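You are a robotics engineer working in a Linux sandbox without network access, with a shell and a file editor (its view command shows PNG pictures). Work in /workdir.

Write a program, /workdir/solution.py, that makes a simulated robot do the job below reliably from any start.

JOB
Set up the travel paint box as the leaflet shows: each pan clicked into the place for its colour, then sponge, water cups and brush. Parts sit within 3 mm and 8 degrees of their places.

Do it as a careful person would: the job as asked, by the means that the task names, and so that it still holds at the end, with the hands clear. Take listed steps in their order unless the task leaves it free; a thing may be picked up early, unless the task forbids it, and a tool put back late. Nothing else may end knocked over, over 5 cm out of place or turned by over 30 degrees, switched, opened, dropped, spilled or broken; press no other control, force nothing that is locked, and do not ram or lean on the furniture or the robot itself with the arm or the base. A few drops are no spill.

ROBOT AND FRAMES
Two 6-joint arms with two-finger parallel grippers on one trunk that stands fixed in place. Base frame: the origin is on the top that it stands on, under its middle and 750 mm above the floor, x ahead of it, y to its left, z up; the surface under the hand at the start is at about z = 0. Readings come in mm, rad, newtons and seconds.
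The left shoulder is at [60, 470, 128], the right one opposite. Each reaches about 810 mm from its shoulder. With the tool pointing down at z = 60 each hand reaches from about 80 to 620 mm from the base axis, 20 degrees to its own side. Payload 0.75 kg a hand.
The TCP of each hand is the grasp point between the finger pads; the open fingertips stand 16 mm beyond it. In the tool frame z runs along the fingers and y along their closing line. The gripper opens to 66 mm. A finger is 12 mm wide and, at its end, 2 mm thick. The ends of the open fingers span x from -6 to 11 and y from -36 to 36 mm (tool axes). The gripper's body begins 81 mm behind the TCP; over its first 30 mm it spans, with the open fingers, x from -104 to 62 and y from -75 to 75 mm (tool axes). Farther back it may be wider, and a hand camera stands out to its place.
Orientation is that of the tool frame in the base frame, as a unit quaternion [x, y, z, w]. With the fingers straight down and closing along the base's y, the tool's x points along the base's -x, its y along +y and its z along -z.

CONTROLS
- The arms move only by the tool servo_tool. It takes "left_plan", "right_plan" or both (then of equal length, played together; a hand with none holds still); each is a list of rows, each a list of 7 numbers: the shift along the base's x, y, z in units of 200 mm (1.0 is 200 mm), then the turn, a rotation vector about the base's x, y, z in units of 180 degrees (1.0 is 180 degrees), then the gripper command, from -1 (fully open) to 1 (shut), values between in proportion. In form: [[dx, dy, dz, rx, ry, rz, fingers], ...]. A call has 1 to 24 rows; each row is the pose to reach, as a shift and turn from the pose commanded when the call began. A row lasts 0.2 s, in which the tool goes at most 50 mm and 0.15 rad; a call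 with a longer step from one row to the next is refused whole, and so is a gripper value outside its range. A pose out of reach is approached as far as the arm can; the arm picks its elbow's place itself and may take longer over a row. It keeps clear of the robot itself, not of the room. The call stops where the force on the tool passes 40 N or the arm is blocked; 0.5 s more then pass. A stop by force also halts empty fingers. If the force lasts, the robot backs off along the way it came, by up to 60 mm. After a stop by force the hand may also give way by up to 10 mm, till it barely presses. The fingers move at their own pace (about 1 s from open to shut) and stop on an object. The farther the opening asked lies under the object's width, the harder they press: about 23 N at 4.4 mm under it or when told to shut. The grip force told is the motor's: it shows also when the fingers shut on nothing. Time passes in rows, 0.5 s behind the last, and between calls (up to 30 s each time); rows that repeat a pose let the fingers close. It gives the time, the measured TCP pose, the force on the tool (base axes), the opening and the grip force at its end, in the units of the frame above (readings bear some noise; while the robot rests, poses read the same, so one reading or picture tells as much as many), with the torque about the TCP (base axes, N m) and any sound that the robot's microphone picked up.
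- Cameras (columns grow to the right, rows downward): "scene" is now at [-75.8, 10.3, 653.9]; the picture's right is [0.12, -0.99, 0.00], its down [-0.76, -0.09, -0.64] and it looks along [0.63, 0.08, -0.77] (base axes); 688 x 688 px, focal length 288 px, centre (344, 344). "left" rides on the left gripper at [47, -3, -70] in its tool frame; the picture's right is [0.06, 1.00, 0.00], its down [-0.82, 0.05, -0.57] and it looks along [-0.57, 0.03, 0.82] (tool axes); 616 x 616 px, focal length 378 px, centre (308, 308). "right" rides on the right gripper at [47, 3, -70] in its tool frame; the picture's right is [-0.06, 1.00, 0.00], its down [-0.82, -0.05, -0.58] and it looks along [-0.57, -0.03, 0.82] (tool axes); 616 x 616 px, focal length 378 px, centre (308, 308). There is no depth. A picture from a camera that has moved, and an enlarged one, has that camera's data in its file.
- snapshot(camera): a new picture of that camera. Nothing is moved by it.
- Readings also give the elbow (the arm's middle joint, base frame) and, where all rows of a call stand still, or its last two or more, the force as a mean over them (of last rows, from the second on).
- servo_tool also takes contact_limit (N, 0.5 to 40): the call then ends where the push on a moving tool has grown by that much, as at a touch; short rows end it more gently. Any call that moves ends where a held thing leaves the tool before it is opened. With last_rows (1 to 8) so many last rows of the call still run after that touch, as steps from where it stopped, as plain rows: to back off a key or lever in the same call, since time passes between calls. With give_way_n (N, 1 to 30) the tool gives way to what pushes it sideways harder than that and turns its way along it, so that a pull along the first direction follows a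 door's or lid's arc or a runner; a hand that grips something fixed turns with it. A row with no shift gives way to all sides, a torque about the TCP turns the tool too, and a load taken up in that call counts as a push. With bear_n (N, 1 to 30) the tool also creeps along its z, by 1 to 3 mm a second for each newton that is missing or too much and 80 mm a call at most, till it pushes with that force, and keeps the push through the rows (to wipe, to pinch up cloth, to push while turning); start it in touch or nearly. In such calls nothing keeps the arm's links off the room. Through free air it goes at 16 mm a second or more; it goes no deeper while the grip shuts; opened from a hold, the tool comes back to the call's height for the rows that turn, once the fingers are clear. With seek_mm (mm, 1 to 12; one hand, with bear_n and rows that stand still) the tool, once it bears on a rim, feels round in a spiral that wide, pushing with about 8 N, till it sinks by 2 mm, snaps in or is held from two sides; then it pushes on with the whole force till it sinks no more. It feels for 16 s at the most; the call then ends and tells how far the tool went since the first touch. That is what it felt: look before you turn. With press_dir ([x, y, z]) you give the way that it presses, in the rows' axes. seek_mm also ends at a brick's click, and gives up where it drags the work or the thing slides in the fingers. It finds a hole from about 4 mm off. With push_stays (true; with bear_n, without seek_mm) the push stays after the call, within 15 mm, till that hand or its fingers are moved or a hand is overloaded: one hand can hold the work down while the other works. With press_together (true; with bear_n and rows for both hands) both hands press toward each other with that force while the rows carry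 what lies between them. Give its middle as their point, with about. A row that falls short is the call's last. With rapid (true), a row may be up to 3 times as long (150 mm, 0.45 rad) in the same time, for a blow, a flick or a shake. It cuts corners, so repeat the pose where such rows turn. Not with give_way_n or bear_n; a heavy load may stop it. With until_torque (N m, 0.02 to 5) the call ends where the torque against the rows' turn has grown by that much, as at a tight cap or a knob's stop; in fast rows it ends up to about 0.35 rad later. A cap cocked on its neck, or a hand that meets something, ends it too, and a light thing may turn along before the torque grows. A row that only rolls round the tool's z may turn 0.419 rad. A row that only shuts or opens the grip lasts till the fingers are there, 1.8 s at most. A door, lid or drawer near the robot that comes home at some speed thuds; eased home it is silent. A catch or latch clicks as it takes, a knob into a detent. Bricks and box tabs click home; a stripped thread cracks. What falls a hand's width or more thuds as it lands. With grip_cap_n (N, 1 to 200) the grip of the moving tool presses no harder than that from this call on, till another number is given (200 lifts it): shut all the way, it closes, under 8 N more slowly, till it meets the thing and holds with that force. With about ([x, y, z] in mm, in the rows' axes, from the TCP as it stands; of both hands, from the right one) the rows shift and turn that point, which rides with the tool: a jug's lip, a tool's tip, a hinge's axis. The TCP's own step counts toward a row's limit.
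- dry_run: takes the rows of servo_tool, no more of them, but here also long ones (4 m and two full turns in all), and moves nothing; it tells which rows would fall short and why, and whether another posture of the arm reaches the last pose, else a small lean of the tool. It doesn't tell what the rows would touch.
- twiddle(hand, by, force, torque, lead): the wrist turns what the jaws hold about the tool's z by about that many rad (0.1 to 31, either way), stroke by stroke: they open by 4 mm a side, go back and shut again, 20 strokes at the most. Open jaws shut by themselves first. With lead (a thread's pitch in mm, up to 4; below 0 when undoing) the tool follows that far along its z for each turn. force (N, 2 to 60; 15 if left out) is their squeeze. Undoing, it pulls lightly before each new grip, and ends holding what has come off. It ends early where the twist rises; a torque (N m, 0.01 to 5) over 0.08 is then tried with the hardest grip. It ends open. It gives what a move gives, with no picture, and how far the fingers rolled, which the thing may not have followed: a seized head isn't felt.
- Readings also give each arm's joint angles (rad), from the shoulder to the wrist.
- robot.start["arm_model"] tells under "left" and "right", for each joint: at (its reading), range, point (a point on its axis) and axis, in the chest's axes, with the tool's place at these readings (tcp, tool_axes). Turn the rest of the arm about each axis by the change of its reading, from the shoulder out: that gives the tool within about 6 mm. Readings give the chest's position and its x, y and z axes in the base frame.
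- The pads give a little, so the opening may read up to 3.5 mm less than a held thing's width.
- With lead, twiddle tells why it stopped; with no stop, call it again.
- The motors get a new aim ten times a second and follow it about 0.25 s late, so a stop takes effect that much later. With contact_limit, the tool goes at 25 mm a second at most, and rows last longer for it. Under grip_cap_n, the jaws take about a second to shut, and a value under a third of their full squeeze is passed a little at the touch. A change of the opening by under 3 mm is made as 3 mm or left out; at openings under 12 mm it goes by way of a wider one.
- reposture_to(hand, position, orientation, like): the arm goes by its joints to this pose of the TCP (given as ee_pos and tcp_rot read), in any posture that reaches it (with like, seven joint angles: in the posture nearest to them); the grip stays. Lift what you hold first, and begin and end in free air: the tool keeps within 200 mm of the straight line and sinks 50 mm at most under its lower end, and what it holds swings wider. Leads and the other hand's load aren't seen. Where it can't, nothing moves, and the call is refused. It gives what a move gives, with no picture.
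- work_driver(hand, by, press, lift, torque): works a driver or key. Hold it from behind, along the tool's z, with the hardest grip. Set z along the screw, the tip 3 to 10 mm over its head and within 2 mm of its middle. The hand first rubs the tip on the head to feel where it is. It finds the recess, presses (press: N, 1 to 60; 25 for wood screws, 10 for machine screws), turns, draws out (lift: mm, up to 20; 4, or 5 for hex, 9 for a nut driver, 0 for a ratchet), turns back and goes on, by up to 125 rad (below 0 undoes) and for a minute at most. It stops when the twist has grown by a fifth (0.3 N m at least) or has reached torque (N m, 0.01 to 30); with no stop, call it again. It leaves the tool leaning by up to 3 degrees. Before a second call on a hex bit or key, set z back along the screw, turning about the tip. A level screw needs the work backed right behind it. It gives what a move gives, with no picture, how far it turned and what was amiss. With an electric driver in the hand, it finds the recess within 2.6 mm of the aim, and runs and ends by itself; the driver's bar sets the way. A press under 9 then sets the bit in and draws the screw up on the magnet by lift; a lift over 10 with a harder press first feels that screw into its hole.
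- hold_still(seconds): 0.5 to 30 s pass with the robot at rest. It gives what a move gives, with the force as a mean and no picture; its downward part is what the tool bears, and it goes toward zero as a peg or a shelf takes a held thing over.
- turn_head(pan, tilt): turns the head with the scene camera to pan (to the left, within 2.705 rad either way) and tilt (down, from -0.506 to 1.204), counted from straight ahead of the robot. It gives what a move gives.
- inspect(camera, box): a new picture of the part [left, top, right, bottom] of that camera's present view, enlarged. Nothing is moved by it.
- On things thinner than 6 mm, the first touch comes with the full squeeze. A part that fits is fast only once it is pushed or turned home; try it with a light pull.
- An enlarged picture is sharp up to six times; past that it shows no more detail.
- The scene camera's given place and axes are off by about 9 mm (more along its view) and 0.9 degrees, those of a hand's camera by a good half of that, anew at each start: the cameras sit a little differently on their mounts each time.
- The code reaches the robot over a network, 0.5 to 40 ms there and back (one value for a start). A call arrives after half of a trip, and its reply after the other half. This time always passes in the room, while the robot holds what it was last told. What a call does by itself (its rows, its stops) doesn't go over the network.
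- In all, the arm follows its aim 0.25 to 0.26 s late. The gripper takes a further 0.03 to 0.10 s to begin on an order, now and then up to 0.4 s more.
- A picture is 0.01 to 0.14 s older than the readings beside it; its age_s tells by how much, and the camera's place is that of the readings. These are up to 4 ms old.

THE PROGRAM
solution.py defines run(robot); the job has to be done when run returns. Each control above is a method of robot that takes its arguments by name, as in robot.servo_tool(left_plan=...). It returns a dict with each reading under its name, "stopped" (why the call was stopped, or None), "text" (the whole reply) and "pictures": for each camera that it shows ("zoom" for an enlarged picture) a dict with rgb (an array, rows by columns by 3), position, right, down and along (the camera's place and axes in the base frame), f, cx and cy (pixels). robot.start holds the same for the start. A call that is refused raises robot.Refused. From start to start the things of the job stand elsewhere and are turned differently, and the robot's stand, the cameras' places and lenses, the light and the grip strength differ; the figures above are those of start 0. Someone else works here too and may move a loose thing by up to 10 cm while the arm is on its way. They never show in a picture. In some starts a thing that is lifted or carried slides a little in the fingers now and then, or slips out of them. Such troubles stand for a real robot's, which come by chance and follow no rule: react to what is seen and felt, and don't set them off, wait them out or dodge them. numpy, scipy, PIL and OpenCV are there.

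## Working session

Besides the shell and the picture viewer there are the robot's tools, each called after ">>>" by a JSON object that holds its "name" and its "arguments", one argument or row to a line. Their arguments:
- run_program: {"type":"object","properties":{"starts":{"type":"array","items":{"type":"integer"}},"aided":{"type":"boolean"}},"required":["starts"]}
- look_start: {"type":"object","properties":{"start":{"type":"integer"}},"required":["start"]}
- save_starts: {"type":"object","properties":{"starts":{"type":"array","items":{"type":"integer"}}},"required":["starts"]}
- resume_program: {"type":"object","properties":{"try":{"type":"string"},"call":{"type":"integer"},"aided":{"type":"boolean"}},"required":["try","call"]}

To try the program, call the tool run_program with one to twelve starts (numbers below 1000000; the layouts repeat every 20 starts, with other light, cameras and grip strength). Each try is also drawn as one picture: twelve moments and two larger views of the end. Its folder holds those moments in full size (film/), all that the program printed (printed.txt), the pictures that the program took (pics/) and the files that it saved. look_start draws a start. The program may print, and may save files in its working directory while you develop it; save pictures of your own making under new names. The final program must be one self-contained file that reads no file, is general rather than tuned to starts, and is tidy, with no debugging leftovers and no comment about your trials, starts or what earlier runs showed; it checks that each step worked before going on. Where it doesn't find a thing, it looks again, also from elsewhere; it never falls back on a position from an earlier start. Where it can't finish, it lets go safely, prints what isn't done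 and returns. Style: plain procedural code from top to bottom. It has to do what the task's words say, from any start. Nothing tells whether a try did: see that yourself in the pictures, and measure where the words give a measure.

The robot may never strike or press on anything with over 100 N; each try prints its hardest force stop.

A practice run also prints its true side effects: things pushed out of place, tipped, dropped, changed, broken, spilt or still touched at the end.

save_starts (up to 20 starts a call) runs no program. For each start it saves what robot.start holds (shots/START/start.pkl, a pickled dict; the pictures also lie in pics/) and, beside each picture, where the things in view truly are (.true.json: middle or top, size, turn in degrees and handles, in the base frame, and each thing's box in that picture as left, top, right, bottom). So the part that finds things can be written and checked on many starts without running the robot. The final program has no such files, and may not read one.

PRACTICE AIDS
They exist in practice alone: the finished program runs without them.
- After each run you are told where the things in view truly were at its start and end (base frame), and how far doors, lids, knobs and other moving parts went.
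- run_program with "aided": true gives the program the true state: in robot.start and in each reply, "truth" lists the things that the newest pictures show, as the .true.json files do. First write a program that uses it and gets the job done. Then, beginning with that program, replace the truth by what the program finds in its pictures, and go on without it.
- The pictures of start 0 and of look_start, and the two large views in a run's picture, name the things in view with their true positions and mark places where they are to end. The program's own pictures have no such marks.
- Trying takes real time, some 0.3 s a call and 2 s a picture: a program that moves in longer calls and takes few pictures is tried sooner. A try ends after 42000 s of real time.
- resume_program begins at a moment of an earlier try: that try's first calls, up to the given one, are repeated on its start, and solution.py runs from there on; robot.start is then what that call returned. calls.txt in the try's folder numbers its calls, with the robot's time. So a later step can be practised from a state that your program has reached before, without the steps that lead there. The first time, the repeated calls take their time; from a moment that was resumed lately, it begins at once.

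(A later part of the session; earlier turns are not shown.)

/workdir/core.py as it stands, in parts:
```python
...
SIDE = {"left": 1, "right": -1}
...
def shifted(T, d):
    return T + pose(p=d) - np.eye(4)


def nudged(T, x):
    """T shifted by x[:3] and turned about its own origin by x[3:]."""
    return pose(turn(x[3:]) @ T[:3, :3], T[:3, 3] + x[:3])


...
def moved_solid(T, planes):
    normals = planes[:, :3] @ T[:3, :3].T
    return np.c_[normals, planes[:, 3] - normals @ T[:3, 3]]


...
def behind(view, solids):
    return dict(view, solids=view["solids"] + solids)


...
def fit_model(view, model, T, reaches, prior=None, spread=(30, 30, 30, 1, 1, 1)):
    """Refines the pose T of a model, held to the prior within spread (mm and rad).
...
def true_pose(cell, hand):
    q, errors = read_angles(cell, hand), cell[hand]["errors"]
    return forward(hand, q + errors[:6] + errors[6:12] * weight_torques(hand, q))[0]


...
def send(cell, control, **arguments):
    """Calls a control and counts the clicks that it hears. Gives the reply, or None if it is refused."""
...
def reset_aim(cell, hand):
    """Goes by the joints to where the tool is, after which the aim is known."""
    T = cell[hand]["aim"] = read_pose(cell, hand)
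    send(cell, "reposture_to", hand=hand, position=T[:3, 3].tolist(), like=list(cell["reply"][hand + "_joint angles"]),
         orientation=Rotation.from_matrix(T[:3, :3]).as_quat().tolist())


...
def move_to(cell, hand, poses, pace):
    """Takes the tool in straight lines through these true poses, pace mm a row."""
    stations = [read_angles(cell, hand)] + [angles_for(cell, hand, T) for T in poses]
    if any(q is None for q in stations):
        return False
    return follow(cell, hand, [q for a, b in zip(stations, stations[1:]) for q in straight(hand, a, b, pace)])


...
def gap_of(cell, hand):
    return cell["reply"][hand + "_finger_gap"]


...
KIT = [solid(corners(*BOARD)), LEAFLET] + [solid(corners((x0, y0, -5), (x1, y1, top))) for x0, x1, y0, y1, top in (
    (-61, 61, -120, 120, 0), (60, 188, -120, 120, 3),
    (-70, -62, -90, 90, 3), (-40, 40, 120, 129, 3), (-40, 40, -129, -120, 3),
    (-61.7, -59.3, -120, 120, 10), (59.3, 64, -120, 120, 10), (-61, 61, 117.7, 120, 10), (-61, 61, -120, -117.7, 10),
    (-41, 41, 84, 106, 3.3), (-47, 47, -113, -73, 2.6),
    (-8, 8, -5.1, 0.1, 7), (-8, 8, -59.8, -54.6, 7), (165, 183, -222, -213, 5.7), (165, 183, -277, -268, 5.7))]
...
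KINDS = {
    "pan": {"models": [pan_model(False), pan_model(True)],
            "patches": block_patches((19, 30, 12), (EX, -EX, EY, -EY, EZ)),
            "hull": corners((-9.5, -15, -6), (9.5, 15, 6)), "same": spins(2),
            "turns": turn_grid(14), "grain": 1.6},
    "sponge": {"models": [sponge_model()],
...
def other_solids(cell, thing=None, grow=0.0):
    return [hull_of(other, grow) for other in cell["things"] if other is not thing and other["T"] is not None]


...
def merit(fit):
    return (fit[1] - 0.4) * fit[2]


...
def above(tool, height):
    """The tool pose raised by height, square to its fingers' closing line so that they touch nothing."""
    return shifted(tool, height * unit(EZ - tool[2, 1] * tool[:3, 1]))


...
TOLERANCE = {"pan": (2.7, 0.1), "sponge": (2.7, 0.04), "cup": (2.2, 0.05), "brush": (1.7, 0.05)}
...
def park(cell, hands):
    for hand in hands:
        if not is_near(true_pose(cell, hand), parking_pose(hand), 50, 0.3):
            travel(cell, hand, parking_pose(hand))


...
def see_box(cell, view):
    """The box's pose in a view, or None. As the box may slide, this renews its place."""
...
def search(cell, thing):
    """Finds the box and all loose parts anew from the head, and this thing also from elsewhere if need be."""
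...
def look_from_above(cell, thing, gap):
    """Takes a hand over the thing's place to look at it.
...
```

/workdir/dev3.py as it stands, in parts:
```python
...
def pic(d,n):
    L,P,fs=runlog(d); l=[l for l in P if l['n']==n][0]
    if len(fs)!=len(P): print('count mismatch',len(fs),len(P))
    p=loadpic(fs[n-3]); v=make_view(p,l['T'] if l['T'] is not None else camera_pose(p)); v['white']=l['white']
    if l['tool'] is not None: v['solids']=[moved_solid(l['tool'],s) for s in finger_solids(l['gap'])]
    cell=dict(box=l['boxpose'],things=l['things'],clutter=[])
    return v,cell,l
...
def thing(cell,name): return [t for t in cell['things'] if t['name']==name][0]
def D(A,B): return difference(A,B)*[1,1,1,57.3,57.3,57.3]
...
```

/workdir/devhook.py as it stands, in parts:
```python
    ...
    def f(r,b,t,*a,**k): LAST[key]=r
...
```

View /tmp/v.png

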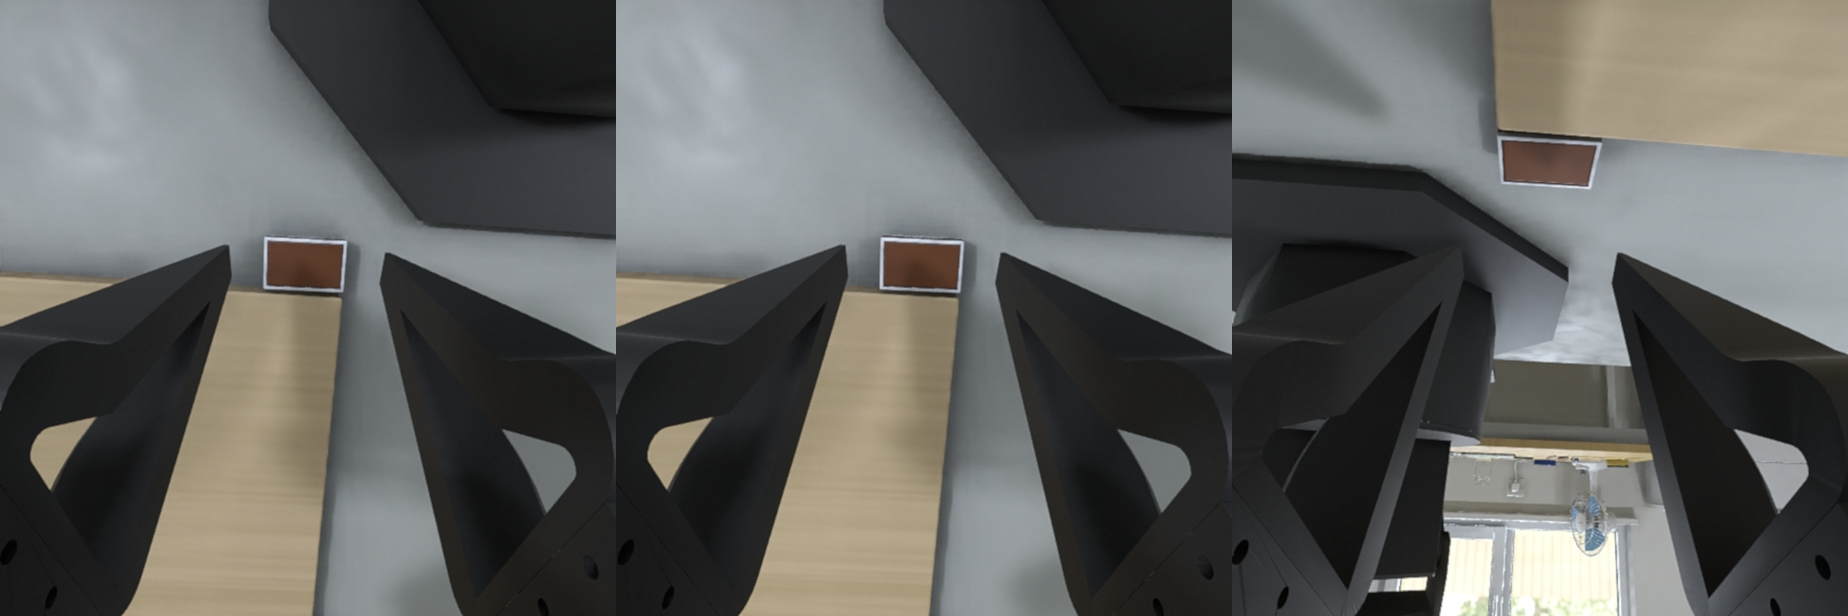

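```bash
cd /workdir && export OMP_NUM_THREADS=1 OPENBLAS_NUM_THREADS=1; cat > t_sp3.py <<'E'
from dev3 import *
import re,sys,os
if not os.path.exists('/tmp/sp.pkl'):
    out=[]
    for d in sorted(glob.glob('runs/02[123]_*')):
        if d.endswith('022_start105'): continue
        T=open(d+'/trace.txt').read().split('\n')
        for a,b in zip(T,T[1:]):
            m=re.search(r'look pic (\d+) sponge',b)
            if m and 'seated? sponge' in a:
                v,cell,l=pic(d,int(m[1])); cell['box_missed']=0; th=thing(cell,'sponge'); box=see_box(cell,v)
                v=behind(v,other_solids(cell,th,-1.2)+[moved_solid(box,KIT[2])]); v['rgb']=np.uint8(v['rgb'])
                out.append((d[5:],int(m[1]),v,box,th['place']))
        _c=None
    pickle.dump(out,open('/tmp/sp.pkl','wb'))
out=pickle.load(open('/tmp/sp.pkl','rb')); M=KINDS['sponge']['models'][0]
def tight(v,P): return fit_model(v,M,P,(3,2,1,.6),spread=(1.5,1.5,.15,.003,.003,.02))
for d,n,v,box,place in out:
    v['rgb']=np.float32(v['rgb']); P=box@place
    H=[P]+[nudged(P,np.array([s*1.,0,3,0,-s*.077,0])) for s in(1,-1)]
    F=[tight(v,h) for h in H]
    fake=[tight(v,nudged(P,np.array([-s*1.,0,-3,0,s*.077,0])))[1] for s in(1,-1)]
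    print(d,n,'seated %.2f caught %.2f %.2f | merit diff %.0f | fake'%(*[f[1] for f in F],merit(F[0])-max(merit(F[1]),merit(F[2]))),np.array(fake),D(F[0][0],P))
E
timeout 500 python t_sp3.py
```

```text
021_start100 122 seated 0.92 caught 0.74 0.70 | merit diff 22 | fake [0.63 0.65] [ 1.22 -0.17  0.08  0.01  0.   -0.09]
021_start64 119 seated 0.94 caught 0.67 0.70 | merit diff 33 | fake [0.75 0.83] [-0.14 -0.74 -0.1   0.   -0.01  0.02]
021_start66 166 seated 0.92 caught 0.69 0.65 | merit diff 41 | fake [0.78 0.85] [ 0.41 -0.29 -0.13 -0.    0.04  0.08]
021_start67 103 seated 0.74 caught 0.83 0.77 | merit diff -18 | fake [0.51 0.51] [-0.24  0.12  0.15 -0.    0.01  0.12]
021_start67 104 seated 0.83 caught 0.78 0.78 | merit diff -15 | fake [0.57 0.58] [ 0.32 -0.4   0.23 -0.07  0.    0.24]
021_start68 104 seated 0.91 caught 0.79 0.76 | merit diff 22 | fake [0.73 0.77] [-0.31 -0.07 -0.2  -0.   -0.03  0.19]
021_start69 111 seated 0.90 caught 0.82 0.80 | merit diff 6 | fake [0.56 0.56] [ 1.94  0.    0.14  0.02 -0.   -0.02]
021_start70 99 seated 0.93 caught 0.64 0.66 | merit diff 38 | fake [0.74 0.82] [ 0.51 -0.53 -0.1  -0.   -0.01 -0.01]
021_start71 112 seated 0.93 caught 0.77 0.84 | merit diff 8 | fake [0.75 0.81] [ 0.39 -0.56 -0.11 -0.    0.    0.01]
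021_start72 116 seated 0.93 caught 0.75 0.81 | merit diff 21 | fake [0.84 0.82] [-0.54 -0.31 -0.11 -0.01  0.    0.36]
021_start73 109 seated 0.94 caught 0.81 0.87 | merit diff 4 | fake [0.69 0.72] [ 0.37 -0.63 -0.02 -0.    0.02 -0.01]
021_start74 113 seated 0.92 caught 0.66 0.67 | merit diff 44 | fake [0.76 0.79] [ 0.6   0.05 -0.19 -0.01 -0.01  0.09]
021_start85 99 seated 0.90 caught 0.81 0.73 | merit diff -20 | fake [0.74 0.91] [ 0.93  0.13  0.02 -0.01 -0.02 -0.02]
022_start101 124 seated 0.91 caught 0.73 0.80 | merit diff 13 | fake [0.73 0.8 ] [ 0.35 -0.47 -0.13  0.    0.01  0.11]
022_start102 117 seated 0.89 caught 0.66 0.78 | merit diff 12 | fake [0.79 0.88] [ 0.31 -0.68 -0.12 -0.   -0.01 -0.  ]
022_start103 107 seated 0.90 caught 0.62 0.69 | merit diff 36 | fake [0.82 0.86] [ 0.3  -0.69 -0.03 -0.02 -0.05  0.  ]
022_start108 113 seated 0.88 caught 0.79 0.72 | merit diff 5 | fake [0.74 0.73] [ 0.33  0.82  0.08 -0.01 -0.    0.63]
022_start111 114 seated 0.87 caught 0.55 0.64 | merit diff 35 | fake [0.78 0.86] [ 0.33 -0.78 -0.13 -0.   -0.01  0.01]
022_start115 99 seated 0.94 caught 0.77 0.83 | merit diff 12 | fake [0.73 0.75] [ 0.11 -0.73 -0.05 -0.    0.02  0.12]
022_start116 97 seated 0.86 caught 0.74 0.76 | merit diff 11 | fake [0.57 0.58] [ 1.57  0.21  0.13  0.01 -0.   -0.12]
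022_start117 109 seated 0.68 caught 0.80 0.62 | merit diff -33 | fake [0.67 0.7 ] [-0.25  0.56  0.   -0.   -0.    0.65]
022_start118 142 seated 0.87 caught 0.80 0.77 | merit diff 6 | fake [0.55 0.51] [ 1.75  0.21  0.14  0.01  0.   -0.17]
022_start119 133 seated 0.87 caught 0.59 0.70 | merit diff 29 | fake [0.79 0.82] [ 0.49 -0.09 -0.16  0.   -0.02 -0.2 ]
022_start120 121 seated 0.94 caught 0.77 0.88 | merit diff 2 | fake [0.65 0.71] [ 0.36 -0.33  0.06  0.01 -0.   -0.14]
023_start105 108 seated 0.86 caught 0.80 0.79 | merit diff 2 | fake [0.54 0.53] [ 1.43  0.12  0.15  0.02  0.   -0.07]
023_start108 103 seated 0.90 caught 0.83 0.75 | merit diff -18 | fake [0.76 0.73] [-0.21  0.9   0.04 -0.02 -0.    0.55]
023_start116 98 seated 0.89 caught 0.79 0.75 | merit diff 8 | fake [0.59 0.63] [ 1.51  0.13  0.12  0.01 -0.   -0.18]
023_start117 109 seated 0.91 caught 0.85 0.78 | merit diff -27 | fake [0.74 0.92] [ 1.81  0.06  0.02  0.01 -0.01 -0.08]
023_start117 110 seated 0.73 caught 0.69 0.72 | merit diff -16 | fake [0.62 0.6 ] [ 0.64 -0.66  0.19 -0.06 -0.03  0.14]
023_start117 111 seated 0.87 caught 0.90 0.80 | merit diff -5 | fake [0.59 0.6 ] [ 1.93  0.2   0.12  0.02 -0.   -0.  ]
023_start125 96 seated 0.91 caught 0.77 0.72 | merit diff 17 | fake [0.64 0.66] [ 1.17  0.34  0.07  0.01 -0.    0.51]
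023_start62 107 seated 0.92 caught 0.75 0.80 | merit diff 14 | fake [0.74 0.79] [-0.13 -0.5  -0.11  0.    0.01  0.19]
```

```bash
cd /workdir && export OMP_NUM_THREADS=1 OPENBLAS_NUM_THREADS=1; python - <<'E'
import pickle
for d,n in(('runs/022_start117',109),('runs/023_start117',111)):
    L=pickle.load(open(d+'/log.pkl','rb')); i=[k for k,l in enumerate(L) if l['control']=='picture' and l['n']==n][0]
    print(d,i,L[i-1]['time'])
E
grep -n "" runs/022_start117/calls.txt | sed -n '396,408p' | cut -c1-120; grep -n "" runs/023_start117/calls.txt | sed -n '415,422p' | cut -c1-120
cat > exp_pat.py <<'E'

def run(robot):
    import os
    src=open('/workdir/exp_src.txt').read().strip() if False else SRC
    cell=pickle.loads(src); cell.update(robot=robot,reply=robot.start,box_missed=0)
    hold=send(cell,'hold_still',seconds=0.5)
    for t in cell['things']:
        if t['kind'] in('cup','brush'): t.update(done=False,T=None)
    th=[t for t in cell['things'] if t['kind']=='sponge'][0]
    for h in SIDE:
        cell[h]['grip']=1-gap_of(cell,h)/33; reset_aim(cell,h)
    TOLERANCE['sponge']=(6,.2)
    for rep in range(2):
      for depth in (-1,-3):
        hand,tool=look_from_above(cell,th,6)
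        for way in (30,-30):
            end=shifted(tool,way*th['T'][:3,1])
            move_to(cell,hand,[above(end,12)],10); move_to(cell,hand,[above(end,depth)],4)
            print('depth',depth,'end',end[:3,3],'height %.1f'%(true_pose(cell,hand)[2,3]-end[2,3]),'F',cell['reply'][hand+'_wrist_force'])
            move_to(cell,hand,[above(end,12)],8)
    park(cell,SIDE)
E
python - <<'E'
import pickle
c=pickle.load(open('/workdir/runs/022_start117/cell.pkl','rb')); c.pop('head'); c['sightings']=[]
open('/workdir/solution.py','w').write(open('/workdir/core.py').read()+open('/workdir/devhook.py').read()+'\nSRC=%r\n'%pickle.dumps(c)+open('/workdir/exp_pat.py').read())
E
```

```text
runs/022_start117 397 831.9
runs/023_start117 412 835.3
396:396 822.8 s servo_tool
397:397 823.6 s servo_tool
398:398 823.6 s snapshot
399:399 825.7 s servo_tool
400:400 825.7 s snapshot
401:401 828.8 s servo_tool
402:402 829.7 s servo_tool
403:403 831.9 s servo_tool
404:404 831.9 s snapshot
405:405 836.2 s servo_tool
406:406 836.2 s inspect
407:407 841.2 s servo_tool
408:408 841.3 s snapshot
415:415 825.2 s snapshot
416:416 830.2 s servo_tool
417:417 830.2 s snapshot
418:418 835.3 s servo_tool
419:419 835.4 s snapshot
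420:420 839.7 s servo_tool
421:421 839.7 s inspect
422:422 844.6 s servo_tool
```

```bash
cd /workdir && ls && wc -l src/*.py && cat build.sh && cat exp_pat.py
```

```text
an1.py
an2.py
an3.py
an4.py
an5.py
an6.py
boxfit0.py
boxfit1.pkl
boxfit1.py
build.sh
cal0.py
core.py
cup0.py
cup1.py
dev.py
dev2.py
dev3.py
devhook.py
devsetup.py
edit1.py
edit2.py
exp.py
exp_gather.py
exp_pat.py
fing0.py
fing1.py
lib0.py
lib1.py
pan0.py
parfit.py
pics
runs
shots
solution.py
src
src_v1
src_v2
src_v3
src_v4
start0
stats.py
sub.py
summ.py
t_a.py
t_box.py
t_br.py
t_br2.py
t_br3.py
t_br4.py
t_br5.py
t_br6.py
t_br7.py
t_chk.py
t_col.py
t_col2.py
t_comp.py
t_den.py
t_dry.py
t_dry2.py
t_fit.py
t_lg.py
t_low.py
t_not.py
t_ov.py
t_plan.py
t_rel.py
t_s2.py
t_seat.py
t_sp.py
t_sp2.py
t_sp3.py
t_stop.py
t_surv.py
t_tol.py
tmp_a.py
tmp_b.py
tr.sh
trace.txt
  143 src/p1_geom.py
  159 src/p2_models.py
  196 src/p3_vision.py
  162 src/p4_motion.py
  117 src/p5_calibrate.py
  142 src/p6_world.py
  187 src/p7_seeing.py
  196 src/p8_planning.py
  480 src/p9_task.py
 1782 total
#!/bin/bash
cd /workdir; cat src/p[0-9]*.py > core.py; cat core.py $1 > solution.py

def run(robot):
    import os
    src=open('/workdir/exp_src.txt').read().strip() if False else SRC
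    cell=pickle.loads(src); cell.update(robot=robot,reply=robot.start,box_missed=0)
    hold=send(cell,'hold_still',seconds=0.5)
    for t in cell['things']:
        if t['kind'] in('cup','brush'): t.update(done=False,T=None)
    th=[t for t in cell['things'] if t['kind']=='sponge'][0]
    for h in SIDE:
        cell[h]['grip']=1-gap_of(cell,h)/33; reset_aim(cell,h)
    TOLERANCE['sponge']=(6,.2)
    for rep in range(2):
      for depth in (-1,-3):
        hand,tool=look_from_above(cell,th,6)
        for way in (30,-30):
            end=shifted(tool,way*th['T'][:3,1])
            move_to(cell,hand,[above(end,12)],10); move_to(cell,hand,[above(end,depth)],4)
            print('depth',depth,'end',end[:3,3],'height %.1f'%(true_pose(cell,hand)[2,3]-end[2,3]),'F',cell['reply'][hand+'_wrist_force'])
            move_to(cell,hand,[above(end,12)],8)
    park(cell,SIDE)
```

```bash
cd /workdir && cat src/p9*.py
```

```text
# ---------------------------------------------------------------- looking round

# For each kind: how far off its place (mm, rad) it may seem from close by and still count as seated.
TOLERANCE = {"pan": (2.7, 0.1), "sponge": (2.7, 0.04), "cup": (2.2, 0.05), "brush": (1.7, 0.05)}


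def parking_pose(hand):
    return pose(DOWN, (300, 540 * SIDE[hand], 280))


def park(cell, hands):
    for hand in hands:
        if not is_near(true_pose(cell, hand), parking_pose(hand), 50, 0.3):
            travel(cell, hand, parking_pose(hand))


def take_turn(cell, hand, gap):
    """Sends the other hand out of the way; this one opens to gap as it moves next."""
    park(cell, [other for other in SIDE if other != hand])
    cell[hand]["grip"] = 1 - gap / 33


def scene_view(cell, area):
    """One sharp picture from the head that shows the points area, put together from enlarged ones."""
    head = cell["head"]
    u, side = project(head, area), int(0.42 * head["f"])
    size = np.array(head["rgb"].shape[1::-1])
    counts = np.minimum(np.ceil(np.ptp(u, axis=0) / side), size // side).astype(int)
    left, top = np.clip((u.min(0) + u.max(0) - counts * side) / 2, 0, size - counts * side).astype(int)
    tiles = [[take_picture(cell, "scene", (x, y, x + side, y + side)) for x in left + side * np.arange(counts[0])]
             for y in top + side * np.arange(counts[1])]
    rgb = np.vstack([np.hstack([tile["rgb"] for tile in row]) for row in tiles])
    return dict(make_view(dict(tiles[0][0], rgb=rgb), head["T"]), white=head.get("white"))


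def seek_box(cell):
    """Looks over the table for the box. Gives the view and the box's pose in it, or None."""
    for pan, tilt in ((0, 1.0), (0.3, 0.9), (-0.3, 0.9)):
        send(cell, "turn_head", pan=pan, tilt=tilt)
        whole = take_picture(cell, "scene")
        cell["head"] = make_view(whole, camera_pose(whole))
        view = scene_view(cell, corners((60, -600, 0), (620, 600, 0)))
        for yaw in (0, 0.25, -0.25):
            for place in ((x, y, RIB_LEVEL) for x in (300, 450) for y in (0, 170, -170)):
                box = find_box(view, pose(turn(yaw * EZ), place), 110, 0.1)
                if box is not None:
                    return view, box
    return None


def set_box(cell, T):
    cell.update(box=pose(turn(turn_vector(T[:3, :3])[2] * EZ), (*T[:2, 3], RIB_LEVEL)), box_missed=0)
    for thing in cell["things"]:
        if thing["done"]:
            thing["T"] = place_of(cell, thing)


def filled_box(cell, view):
    """The edges of the box and of the parts in it, as far as those parts let the view show them."""
    model, solids, eye = BOX_MODEL, [KIT[2] + (0, 0, 0, 0.8)], apply(inverse(cell["box"]), view["T"][:3, 3])
    inside = [thing for thing in cell["things"] if thing["done"]]
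    for thing in inside:
        solids.append(moved_solid(thing["place"], KINDS[thing["kind"]]["solid"]))
        model = model[clearance(solids[-1], model[:, :3]) > 3]
    model = np.vstack([model] + [moved_model(thing["place"], thing["model"]) for thing in inside])
    for planes in solids:
        model = model[~hides(planes + (0, 0, 0, 1.2), eye, model[:, :3])]
    return model


def see_box(cell, view):
    """The box's pose in a view, or None. As the box may slide, this renews its place."""
    model = filled_box(cell, view)
    view = behind(view, [hull_of(thing, 1.5) for thing in lying_about(cell)])
    for reaches in ((4, 3, 2, 1, 1), (10, 8, 6, 4, 2, 1, 1)):
        box, share, length = fit_model(view, model, cell["box"], reaches, spread=(4, 4, 1.5, 0.008, 0.008, 0.015))
        if share > 0.48 and length > 300:
            set_box(cell, box)
            return box
    cell["box_missed"] += 1
    return None


def see_placed(cell, view, box, thing):
    """The thing's pose where the view, in which the box has the pose box, shows it at about its place; else None.

    A part may stand a little high; the brush may lie far off lengthwise, while its rests set its height."""
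    kind, place = thing["kind"], box @ thing["place"]
    view = behind(view, other_solids(cell, thing, -1.2) + [moved_solid(box, KIT[2])])
    rise, shifts = (0.15, range(-12, 13, 4)) if kind == "brush" else (1.5, (0, 0.8, 1.6))
    spread = (3, 3, rise) + (1.5 / np.abs(KINDS[kind]["hull"]).max(),) * 3
    fits = [fit_model(view, thing["model"], shifted(place, d * place[:3, 2]), (3, 2, 1, 0.6), spread=spread)
            for d in shifts]
    T, share, _ = max(fits, key=lambda fit: merit(fit) - np.linalg.norm(difference(fit[0], place)))
    return aligned(kind, T, place) if share > 0.45 and has_colour(view, thing, T) else None


def is_seated(cell, view, box, thing):
    T = see_placed(cell, view, box, thing)
    return T is not None and is_near(T, box @ thing["place"], 2.7, 0.1)


def survey(cell, view):
    """Finds the parts in a view from above. Gives the spots at which there is much to see."""
    view = behind(view, supports(cell)[1:3] + ROBOT)
    spots, busy = open_spots(cell, view)
    identify(cell, view, spots)
    return spots[busy > 0.12]


def note_clutter(cell, spots):
    """Keeps what else stands beside the board, so that the hands stay clear of it."""
    spots = spots[~on_board(cell, spots, -35) & (least_clearance(other_solids(cell) + ROBOT, spots[:, None]) > 22)]
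    groups = [spots[np.linalg.norm(spots - spot, axis=1) < 70] * (1, 1, 0) for spot in spots]
    cell["clutter"] = [solid(np.vstack(group[:, None] + prism(6, 0, 30, 6))) for group in groups]


def search_with_hands(cell, wanted):
    """Looks down from one place after another until the wanted things are found."""
    for y in (0, 170, 340, -170, -340):
        for x in (0, -150, 130):
            if all(thing["T"] is not None for thing in wanted):
                return
            target = apply(cell["box"], (x, y, 0))
            options = [(hand, viewing_pose(cell, hand, target, 260, R @ DOWN)) for hand in SIDE for R in spins(8)]
            hand, tool = min(options, key=lambda option: strain(cell, option[0], option[1][None])[0]
                             + max(30 - room_for(fixed_solids(cell), option[1][None], 66)[0], 0))
            take_turn(cell, hand, 66)
            if travel(cell, hand, tool):
                survey(cell, hand_view(cell, hand))


def search(cell, thing):
    """Finds the box and all loose parts anew from the head, and this thing also from elsewhere if need be."""
    park(cell, SIDE)
    for other in loose_things(cell):
        other.update(T=None, seated=False)
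    view = scene_view(cell, apply(cell["box"], corners((-240, -470, -18), (330, 470, 0))))
    if see_box(cell, view) is None:
        box = find_box(view, cell["box"], 110, 0.15, filled_box(cell, view))
        if box is not None:
            set_box(cell, box)
    note_clutter(cell, survey(cell, view))
    if thing["T"] is None and len(thing["missed_at"]) < 3 and is_seated(cell, view, cell["box"], thing):
        thing["T"] = place_of(cell, thing)
    search_with_hands(cell, [thing])


def look_at(cell, hand, thing):
    """Renews the thing's pose from close by. It becomes None where the thing isn't seen there."""
    kind, view, centre = thing["kind"], hand_view(cell, hand), thing["T"][:3, 3]
    box = see_box(cell, view) if over_box(cell, centre) else None
    T = None if box is None else see_placed(cell, view, box, thing)
    thing["seated"] = T is not None and is_near(T, box @ thing["place"], *TOLERANCE[kind])
    if thing["seated"] or T is not None and kind == "brush":
        thing["T"] = box @ thing["place"] if thing["seated"] else T
        return True
    partly = behind(view, other_solids(cell, thing, -1.2))
    T, share, _ = seek_kind(partly, supports(cell) + other_solids(cell, thing), kind, centre, 14, [thing["T"]])
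    if share < 0.5 or not has_colour(partly, thing, T):
        thing.update(T=None, missed_at=thing["missed_at"] + [centre])
        return False
    thing.update(T=squared(kind, T), missed_at=[])
    notice_others(cell, view, thing, centre)
    return True


def see_held(cell, view, thing, move):
    """The pose in the tool's frame of the held thing, which may have slid from the one meant; or None."""
    model, grain, meant, gap = thing["model"], KINDS[thing["kind"]]["grain"], move["meant"], gap_of(cell, move["hand"])
    if thing["kind"] == "sponge":
        squash = np.abs(meant[1, :3]) * (1 - (gap + 0.5) / move["width"])
        model = np.c_[model[:, :3] * (1 - squash), model[:, 3:]]
    view = dict(view, T=mount(cell, move["hand"]), solids=finger_solids(gap))
    turns = np.array([turn(a * EY) @ meant[:3, :3] for a in np.arange(-0.6, 0.61, 0.04)])
    fits = [fit_model(view, model, T, grain * np.array([2, 1.2, 0.7, 0.4, 0.3]), meant, (3, 0.4, 3, 0.02, 0.3, 0.02))
            for T in propose(view, model, turns, meant[:3, 3], 14, grain, 4) + [meant]]
    T, share, _ = max(fits, key=merit)
    return aligned(thing["kind"], T, meant) if share > 0.45 else None


# ---------------------------------------------------------------- handling the parts

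# For each kind: the grip's force, and how high it stands when caught on the rim of its place.
SQUEEZE = {"pan": 18, "sponge": 8, "cup": 9, "brush": 12}
CAUGHT = {"pan": 3.0, "sponge": 5.9, "cup": 4.2, "brush": 3.0}


def is_home(thing):
    return thing["seated"] and thing["clicked"]


def holds(cell, move):
    return max(move["width"] - 7, 4) < gap_of(cell, move["hand"]) < move["width"] + 3.5


def let_go(cell, hand, opening):
    """Opens the fingers and draws back. Fingers that are hemmed in, or pinch a rib, are first worked free."""
    ease_off(cell, hand)
    set_gap(cell, hand, opening)
    if gap_of(cell, hand) < opening - 3:
        set_gap(cell, hand, gap_of(cell, hand))
        move_to(cell, hand, [above(true_pose(cell, hand), 5)], 3)
        set_gap(cell, hand, opening)
    for gap in (opening + 5, opening - 3):
        if cell["reply"][hand + "_finger_force"] > 1.5:
            set_gap(cell, hand, gap)
    move_to(cell, hand, [above(true_pose(cell, hand), LOOK_HEIGHT)], 8)


def grip(cell, thing, move):
    """Shuts the fingers on the thing. Where that sits fast, the hand gives way until both touch it."""
    hand, before = move["hand"], true_pose(cell, move["hand"])
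    move["held"] = shifted(move["held"], apply(inverse(before), move["tool"][:3, 3]) * (1, 0, 1))
    set_gap(cell, hand, 0, grip_cap_n=SQUEEZE[thing["kind"]])
    excess = gap_of(cell, hand) - move["width"]
    if 1 < excess < 8:
        now = true_pose(cell, hand)
        move_to(cell, hand, [shifted(now, np.sign((now - before)[:3, 3] @ now[:3, 1]) * excess / 2 * now[:3, 1])], 2)
    return holds(cell, move)


def pick_up(cell, thing, ways, move):
    """Goes to the thing, looks at it and lifts it. Gives the move so begun, or None."""
    for _ in range(3):
        hand, tool = move["hand"], move["tool"]
        take_turn(cell, hand, move["opening"])
        if not (travel(cell, hand, above(tool, LOOK_HEIGHT)) and look_at(cell, hand, thing)) or is_home(thing):
            break
        move = choose_move(cell, thing, ways, near=tool)
        if move is None:
            break
        if move["hand"] == hand and is_near(move["tool"], tool, 15, 0.4):
            tool = move["tool"]
            set_gap(cell, hand, move["opening"])
            if (move_to(cell, hand, [above(tool, 20), tool], 7) and is_near(true_pose(cell, hand), tool, 4, 0.1)
                    and grip(cell, thing, move) and move_to(cell, hand, [above(tool, 25)], 8) and holds(cell, move)):
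                return move
            let_go(cell, hand, move["opening"])
            break
    thing["failed"].append(tool)
    return None


def take_aim(cell, thing, move):
    """Looks how the thing sits in the fingers and where its goal is.

    Gives the tool pose that joins them, or None where the box isn't seen or there is no room."""
    hand = move["hand"]
    view = hand_view(cell, hand)
    held = see_held(cell, view, thing, move)
    if held is not None and (thing["kind"] != "brush" or not is_near(held, move["held"], 4.2, 0.05)):
        move["held"] = held
    thing["T"] = true_pose(cell, hand) @ move["held"]
    if move["final"]:
        box = see_box(cell, view)
        if box is None:
            return None
        move["goal"] = box @ move["place"]
    else:
        notice_others(cell, behind(view, [hull_of(thing)]), thing, move["goal"][:3, 3])
    tool, body = move["goal"] @ inverse(move["held"]), apply(move["goal"], KINDS[thing["kind"]]["skin"])
    is_free = all(clearance(hull_of(other), body).min() > 0 for other in lying_about(cell, thing))
    has_room = room_for(obstacles(cell, thing), tool[None], move["opening"])[0] > -2
    return tool if is_free and has_room and angles_for(cell, hand, tool) is not None else None


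def stopping_height(cell, thing, move):
    """How far over its goal the held thing is to stop: a little under it, unless the fingertips would meet a rib."""
    tool = (cell["box"] @ move["place"] if move["final"] else move["goal"]) @ inverse(move["held"])
    heights = np.arange(-1.5, 3.1, 0.5)
    room = room_for(obstacles(cell, thing), np.array([above(tool, h) for h in heights]), gap_of(cell, move["hand"]))
    return heights[np.argmax(room >= min(1.0, room[-1]))]


def lower(cell, thing, move):
    """Carries the held thing over its goal and lowers it. Returns whether it has come down there.

    In the box it takes aim once more from just above, and again whenever the thing catches on a rib."""
    hand, caught = move["hand"], CAUGHT[thing["kind"]]
    if not travel(cell, hand, above(move["goal"] @ inverse(move["held"]), 30), thing, move["held"]):
        return False
    for tries_left in range(4 if move["final"] else 0, -1, -1):
        tool = take_aim(cell, thing, move) if holds(cell, move) else None
        if tool is None:
            return False
        if tries_left < 4:
            height = stopping_height(cell, thing, move)
            move_to(cell, hand, [above(tool, caught + 4), above(tool, height)], 3)
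            miss = difference(true_pose(cell, hand) @ move["held"], move["goal"])[:3]
            is_centred = thing["kind"] != "brush" or abs(miss @ move["goal"][:3, 2]) < 1.1
            if miss[2] > max(caught, height + 1) + 2:
                break
            if miss[2] < max(0.7 * caught, height + 1.6) and is_centred or not tries_left:
                return True
        move_to(cell, hand, [above(tool, caught + 7)], 6)
    move_to(cell, hand, [above(tool, 40)], 8)
    return False


def other_spot(cell, thing, move, tried):
    """The best free spot, away from those tried, on which to lay down the thing as it is held; or None."""
    spots = [T for T in free_spots(cell, thing) if not any(is_near(T, other, 40) for other in tried)]
    goals = np.reshape([T @ pose(R) for T in spots for R in KINDS[thing["kind"]]["same"]], (-1, 4, 4))
    costs = tool_costs(cell, goals @ inverse(move["held"]), move["opening"], obstacles(cell, thing), 0.5)
    costs = costs[list(SIDE).index(move["hand"])]
    return goals[np.argmin(costs)] if np.isfinite(costs).any() else None


def put_down(cell, thing, move):
    """Sets the held thing down at its goal, else on a free spot, else where it was taken from."""
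    hand, tried = move["hand"], []
    move.update(meant=move["held"], place=inverse(cell["box"]) @ move["goal"], opening=move["width"] + 6)
    while not lower(cell, thing, move):
        if not holds(cell, move):
            thing["T"] = None
            return
        tried.append(move["goal"])
        spot = other_spot(cell, thing, move, tried) if len(tried) < 3 else None
        if spot is None:
            travel(cell, hand, above(move["tool"], 30), thing, move["held"])
            move_to(cell, hand, [above(move["tool"], 7), move["tool"]], 3)
            break
        move.update(goal=spot, final=False)
    thing["T"] = true_pose(cell, hand) @ move["held"]
    let_go(cell, hand, move["opening"])
    look_at(cell, hand, thing)


def move_once(cell, thing, aside=False):
    """Takes the thing one step on the way to its place. Returns False where there is no way."""
    ways = plan_ways(cell, thing, aside)
    move = choose_move(cell, thing, ways)
    if move is None:
        return False
    move = pick_up(cell, thing, ways, move)
    if move is not None:
        clicks = cell["clicks"]
        thing.update(failed=[], seated=False)
        put_down(cell, thing, move)
        thing["clicked"] = thing["kind"] != "pan" or cell["clicks"] > clicks
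    return True


def make_room(cell, thing):
    """Moves aside the loose part that is nearest to the thing or to its place."""
    points = np.array([thing["T"][:3, 3], place_of(cell, thing)[:3, 3]])
    gaps = [(clearance(hull_of(other), points).min(), other) for other in lying_about(cell, thing)]
    return any(move_once(cell, other, aside=True) for gap, other in sorted(gaps, key=lambda pair: pair[0]) if gap < 60)


def look_from_above(cell, thing, gap):
    """Takes a hand over the thing's place to look at it.

    If it is seated, gives the hand and the tool pose that puts the fingertips on its top; else None."""
    centre = place_of(cell, thing)[:3, 3]
    half_height = (KINDS[thing["kind"]]["hull"] @ thing["place"][2, :3]).max()
    top = pose(cell["box"][:3, :3] @ ACROSS, centre + half_height * EZ)
    tools = np.array([top @ pose(R @ DOWN) @ pose(p=-TIP) for R in spins(2)])
    costs = tool_costs(cell, shifted(tools, 10 * EZ), gap, fixed_solids(cell), 0.5)
    costs += [[0 if is_near(true_pose(cell, hand), tool, 80, 1.5) else 1.5 for tool in tools] for hand in SIDE]
    i, j = np.unravel_index(np.argmin(costs), costs.shape)
    hand = list(SIDE)[i]
    take_turn(cell, hand, gap)
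    if travel(cell, hand, above(tools[j], 20)) and look_at(cell, hand, thing) and thing["seated"]:
        return hand, shifted(tools[j], thing["T"][:3, 3] - centre)
    return None


def click_in(cell, thing):
    """Presses on the seated pan with both fingertips, harder each time. Returns whether it was heard to snap in."""
    clicks, found = cell["clicks"], look_from_above(cell, thing, 13)
    if found is None:
        return False
    hand, tool = found
    if move_to(cell, hand, [above(tool, 8), tool], 4):
        touch = read_angles(cell, hand)
        for force in (14, 22, 28, 33):
            if cell["clicks"] > clicks or not push_down(cell, hand, touch, force):
                break
    move_to(cell, hand, [above(tool, 25)], 8)
    return cell["clicks"] > clicks


def settle(cell, thing):
    """Makes sure of a part that lies at its place: a pan is pressed home, all else is looked at."""
    if thing["clicked"]:
        look_from_above(cell, thing, 45)
    else:
        thing["clicked"] = click_in(cell, thing) or thing["seated"] and click_in(cell, thing)


# ---------------------------------------------------------------- the job

TIME_LIMIT = 6000


def must_stop(cell):
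    """Whether time is up, or both the hands and the head have looked for the box in vain."""
    return cell["reply"]["time"] > TIME_LIMIT or cell["box_missed"] > 4


def install(cell, thing):
    """Works on one part until it sits in its place; a pan must also have clicked."""
    thing.update(seated=False, missed_at=[])
    for _ in range(10):
        if must_stop(cell):
            break
        if thing["T"] is None or cell["box_missed"]:
            search(cell, thing)
        if thing["T"] is None:
            break
        if not is_home(thing) and is_near(thing["T"], place_of(cell, thing), 8):
            settle(cell, thing)
        if is_home(thing):
            break
        if thing["T"] is not None and not move_once(cell, thing) and not make_room(cell, thing):
            cell["clutter"] = []
    thing["done"] = is_home(thing)


def check_box(cell):
    """Presses in any pan that was heard to pop out. A part that the head doesn't see in place is looked at closely."""
    pans = [thing for thing in cell["things"] if thing["kind"] == "pan" and thing["done"]]
    for thing in pans[::-1]:
        if cell["clicks"] < len(pans):
            click_in(cell, thing)
            thing["done"] = thing["seated"]
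    park(cell, SIDE)
    view = scene_view(cell, apply(cell["box"], corners((-70, -125, -5), (70, 125, 25))))
    box = see_box(cell, view)
    for thing in cell["things"]:
        if thing["done"] and (box is None or not is_seated(cell, view, box, thing)):
            thing["done"] = look_from_above(cell, thing, 45) is not None


def get_ready(cell):
    """Finds the box, calibrates the arms and the head on it, and finds the parts."""
    for hand in SIDE:
        move_to(cell, hand, [parking_pose(hand)], 40)
        reset_aim(cell, hand)
    found = seek_box(cell)
    if found is None:
        return False
    view, box = found
    set_box(cell, box)
    cell["box_guess"] = cell["box"]
    for hand in SIDE:
        take_turn(cell, hand, 66)
        if not (calibrate(cell, hand) or calibrate(cell, hand)):
            return False
    view["T"] = cell["head"]["T"] = cell["box"] @ inverse(box) @ view["T"]
    view["white"] = cell["head"]["white"] = white_of(cell, [view])
    note_clutter(cell, survey(cell, view))
    cell["bare"] = view
    search_with_hands(cell, cell["things"])
    return True


def run(robot):
    things = list_things()
    cell = {"robot": robot, "reply": robot.start, "things": things, "clicks": 0, "sightings": [], "clutter": []}
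    for hand in SIDE:
        tool = read_pose(cell, hand)
        cell[hand] = {"aim": tool, "grip": -1.0, "ways": np.zeros(6), "trim": np.zeros((2, 6)), "errors": np.zeros(18),
                      "mount": inverse(tool) @ camera_pose(robot.start["pictures"][hand]), "white": None}
    if get_ready(cell):
        steps = [[thing for thing in things if thing["kind"] == kind] for kind in KINDS]
        for step in steps + [things]:
            for _ in range(2):
                to_do = [thing for thing in step if not thing["done"]]
                for thing in to_do:
                    install(cell, thing)
                if to_do:
                    check_box(cell)
    park(cell, SIDE if "box" in cell else ())
    missing = [thing["name"] for thing in loose_things(cell)]
    print("Not done: " + ", ".join(missing) if missing else "The paint box is set up.")
```

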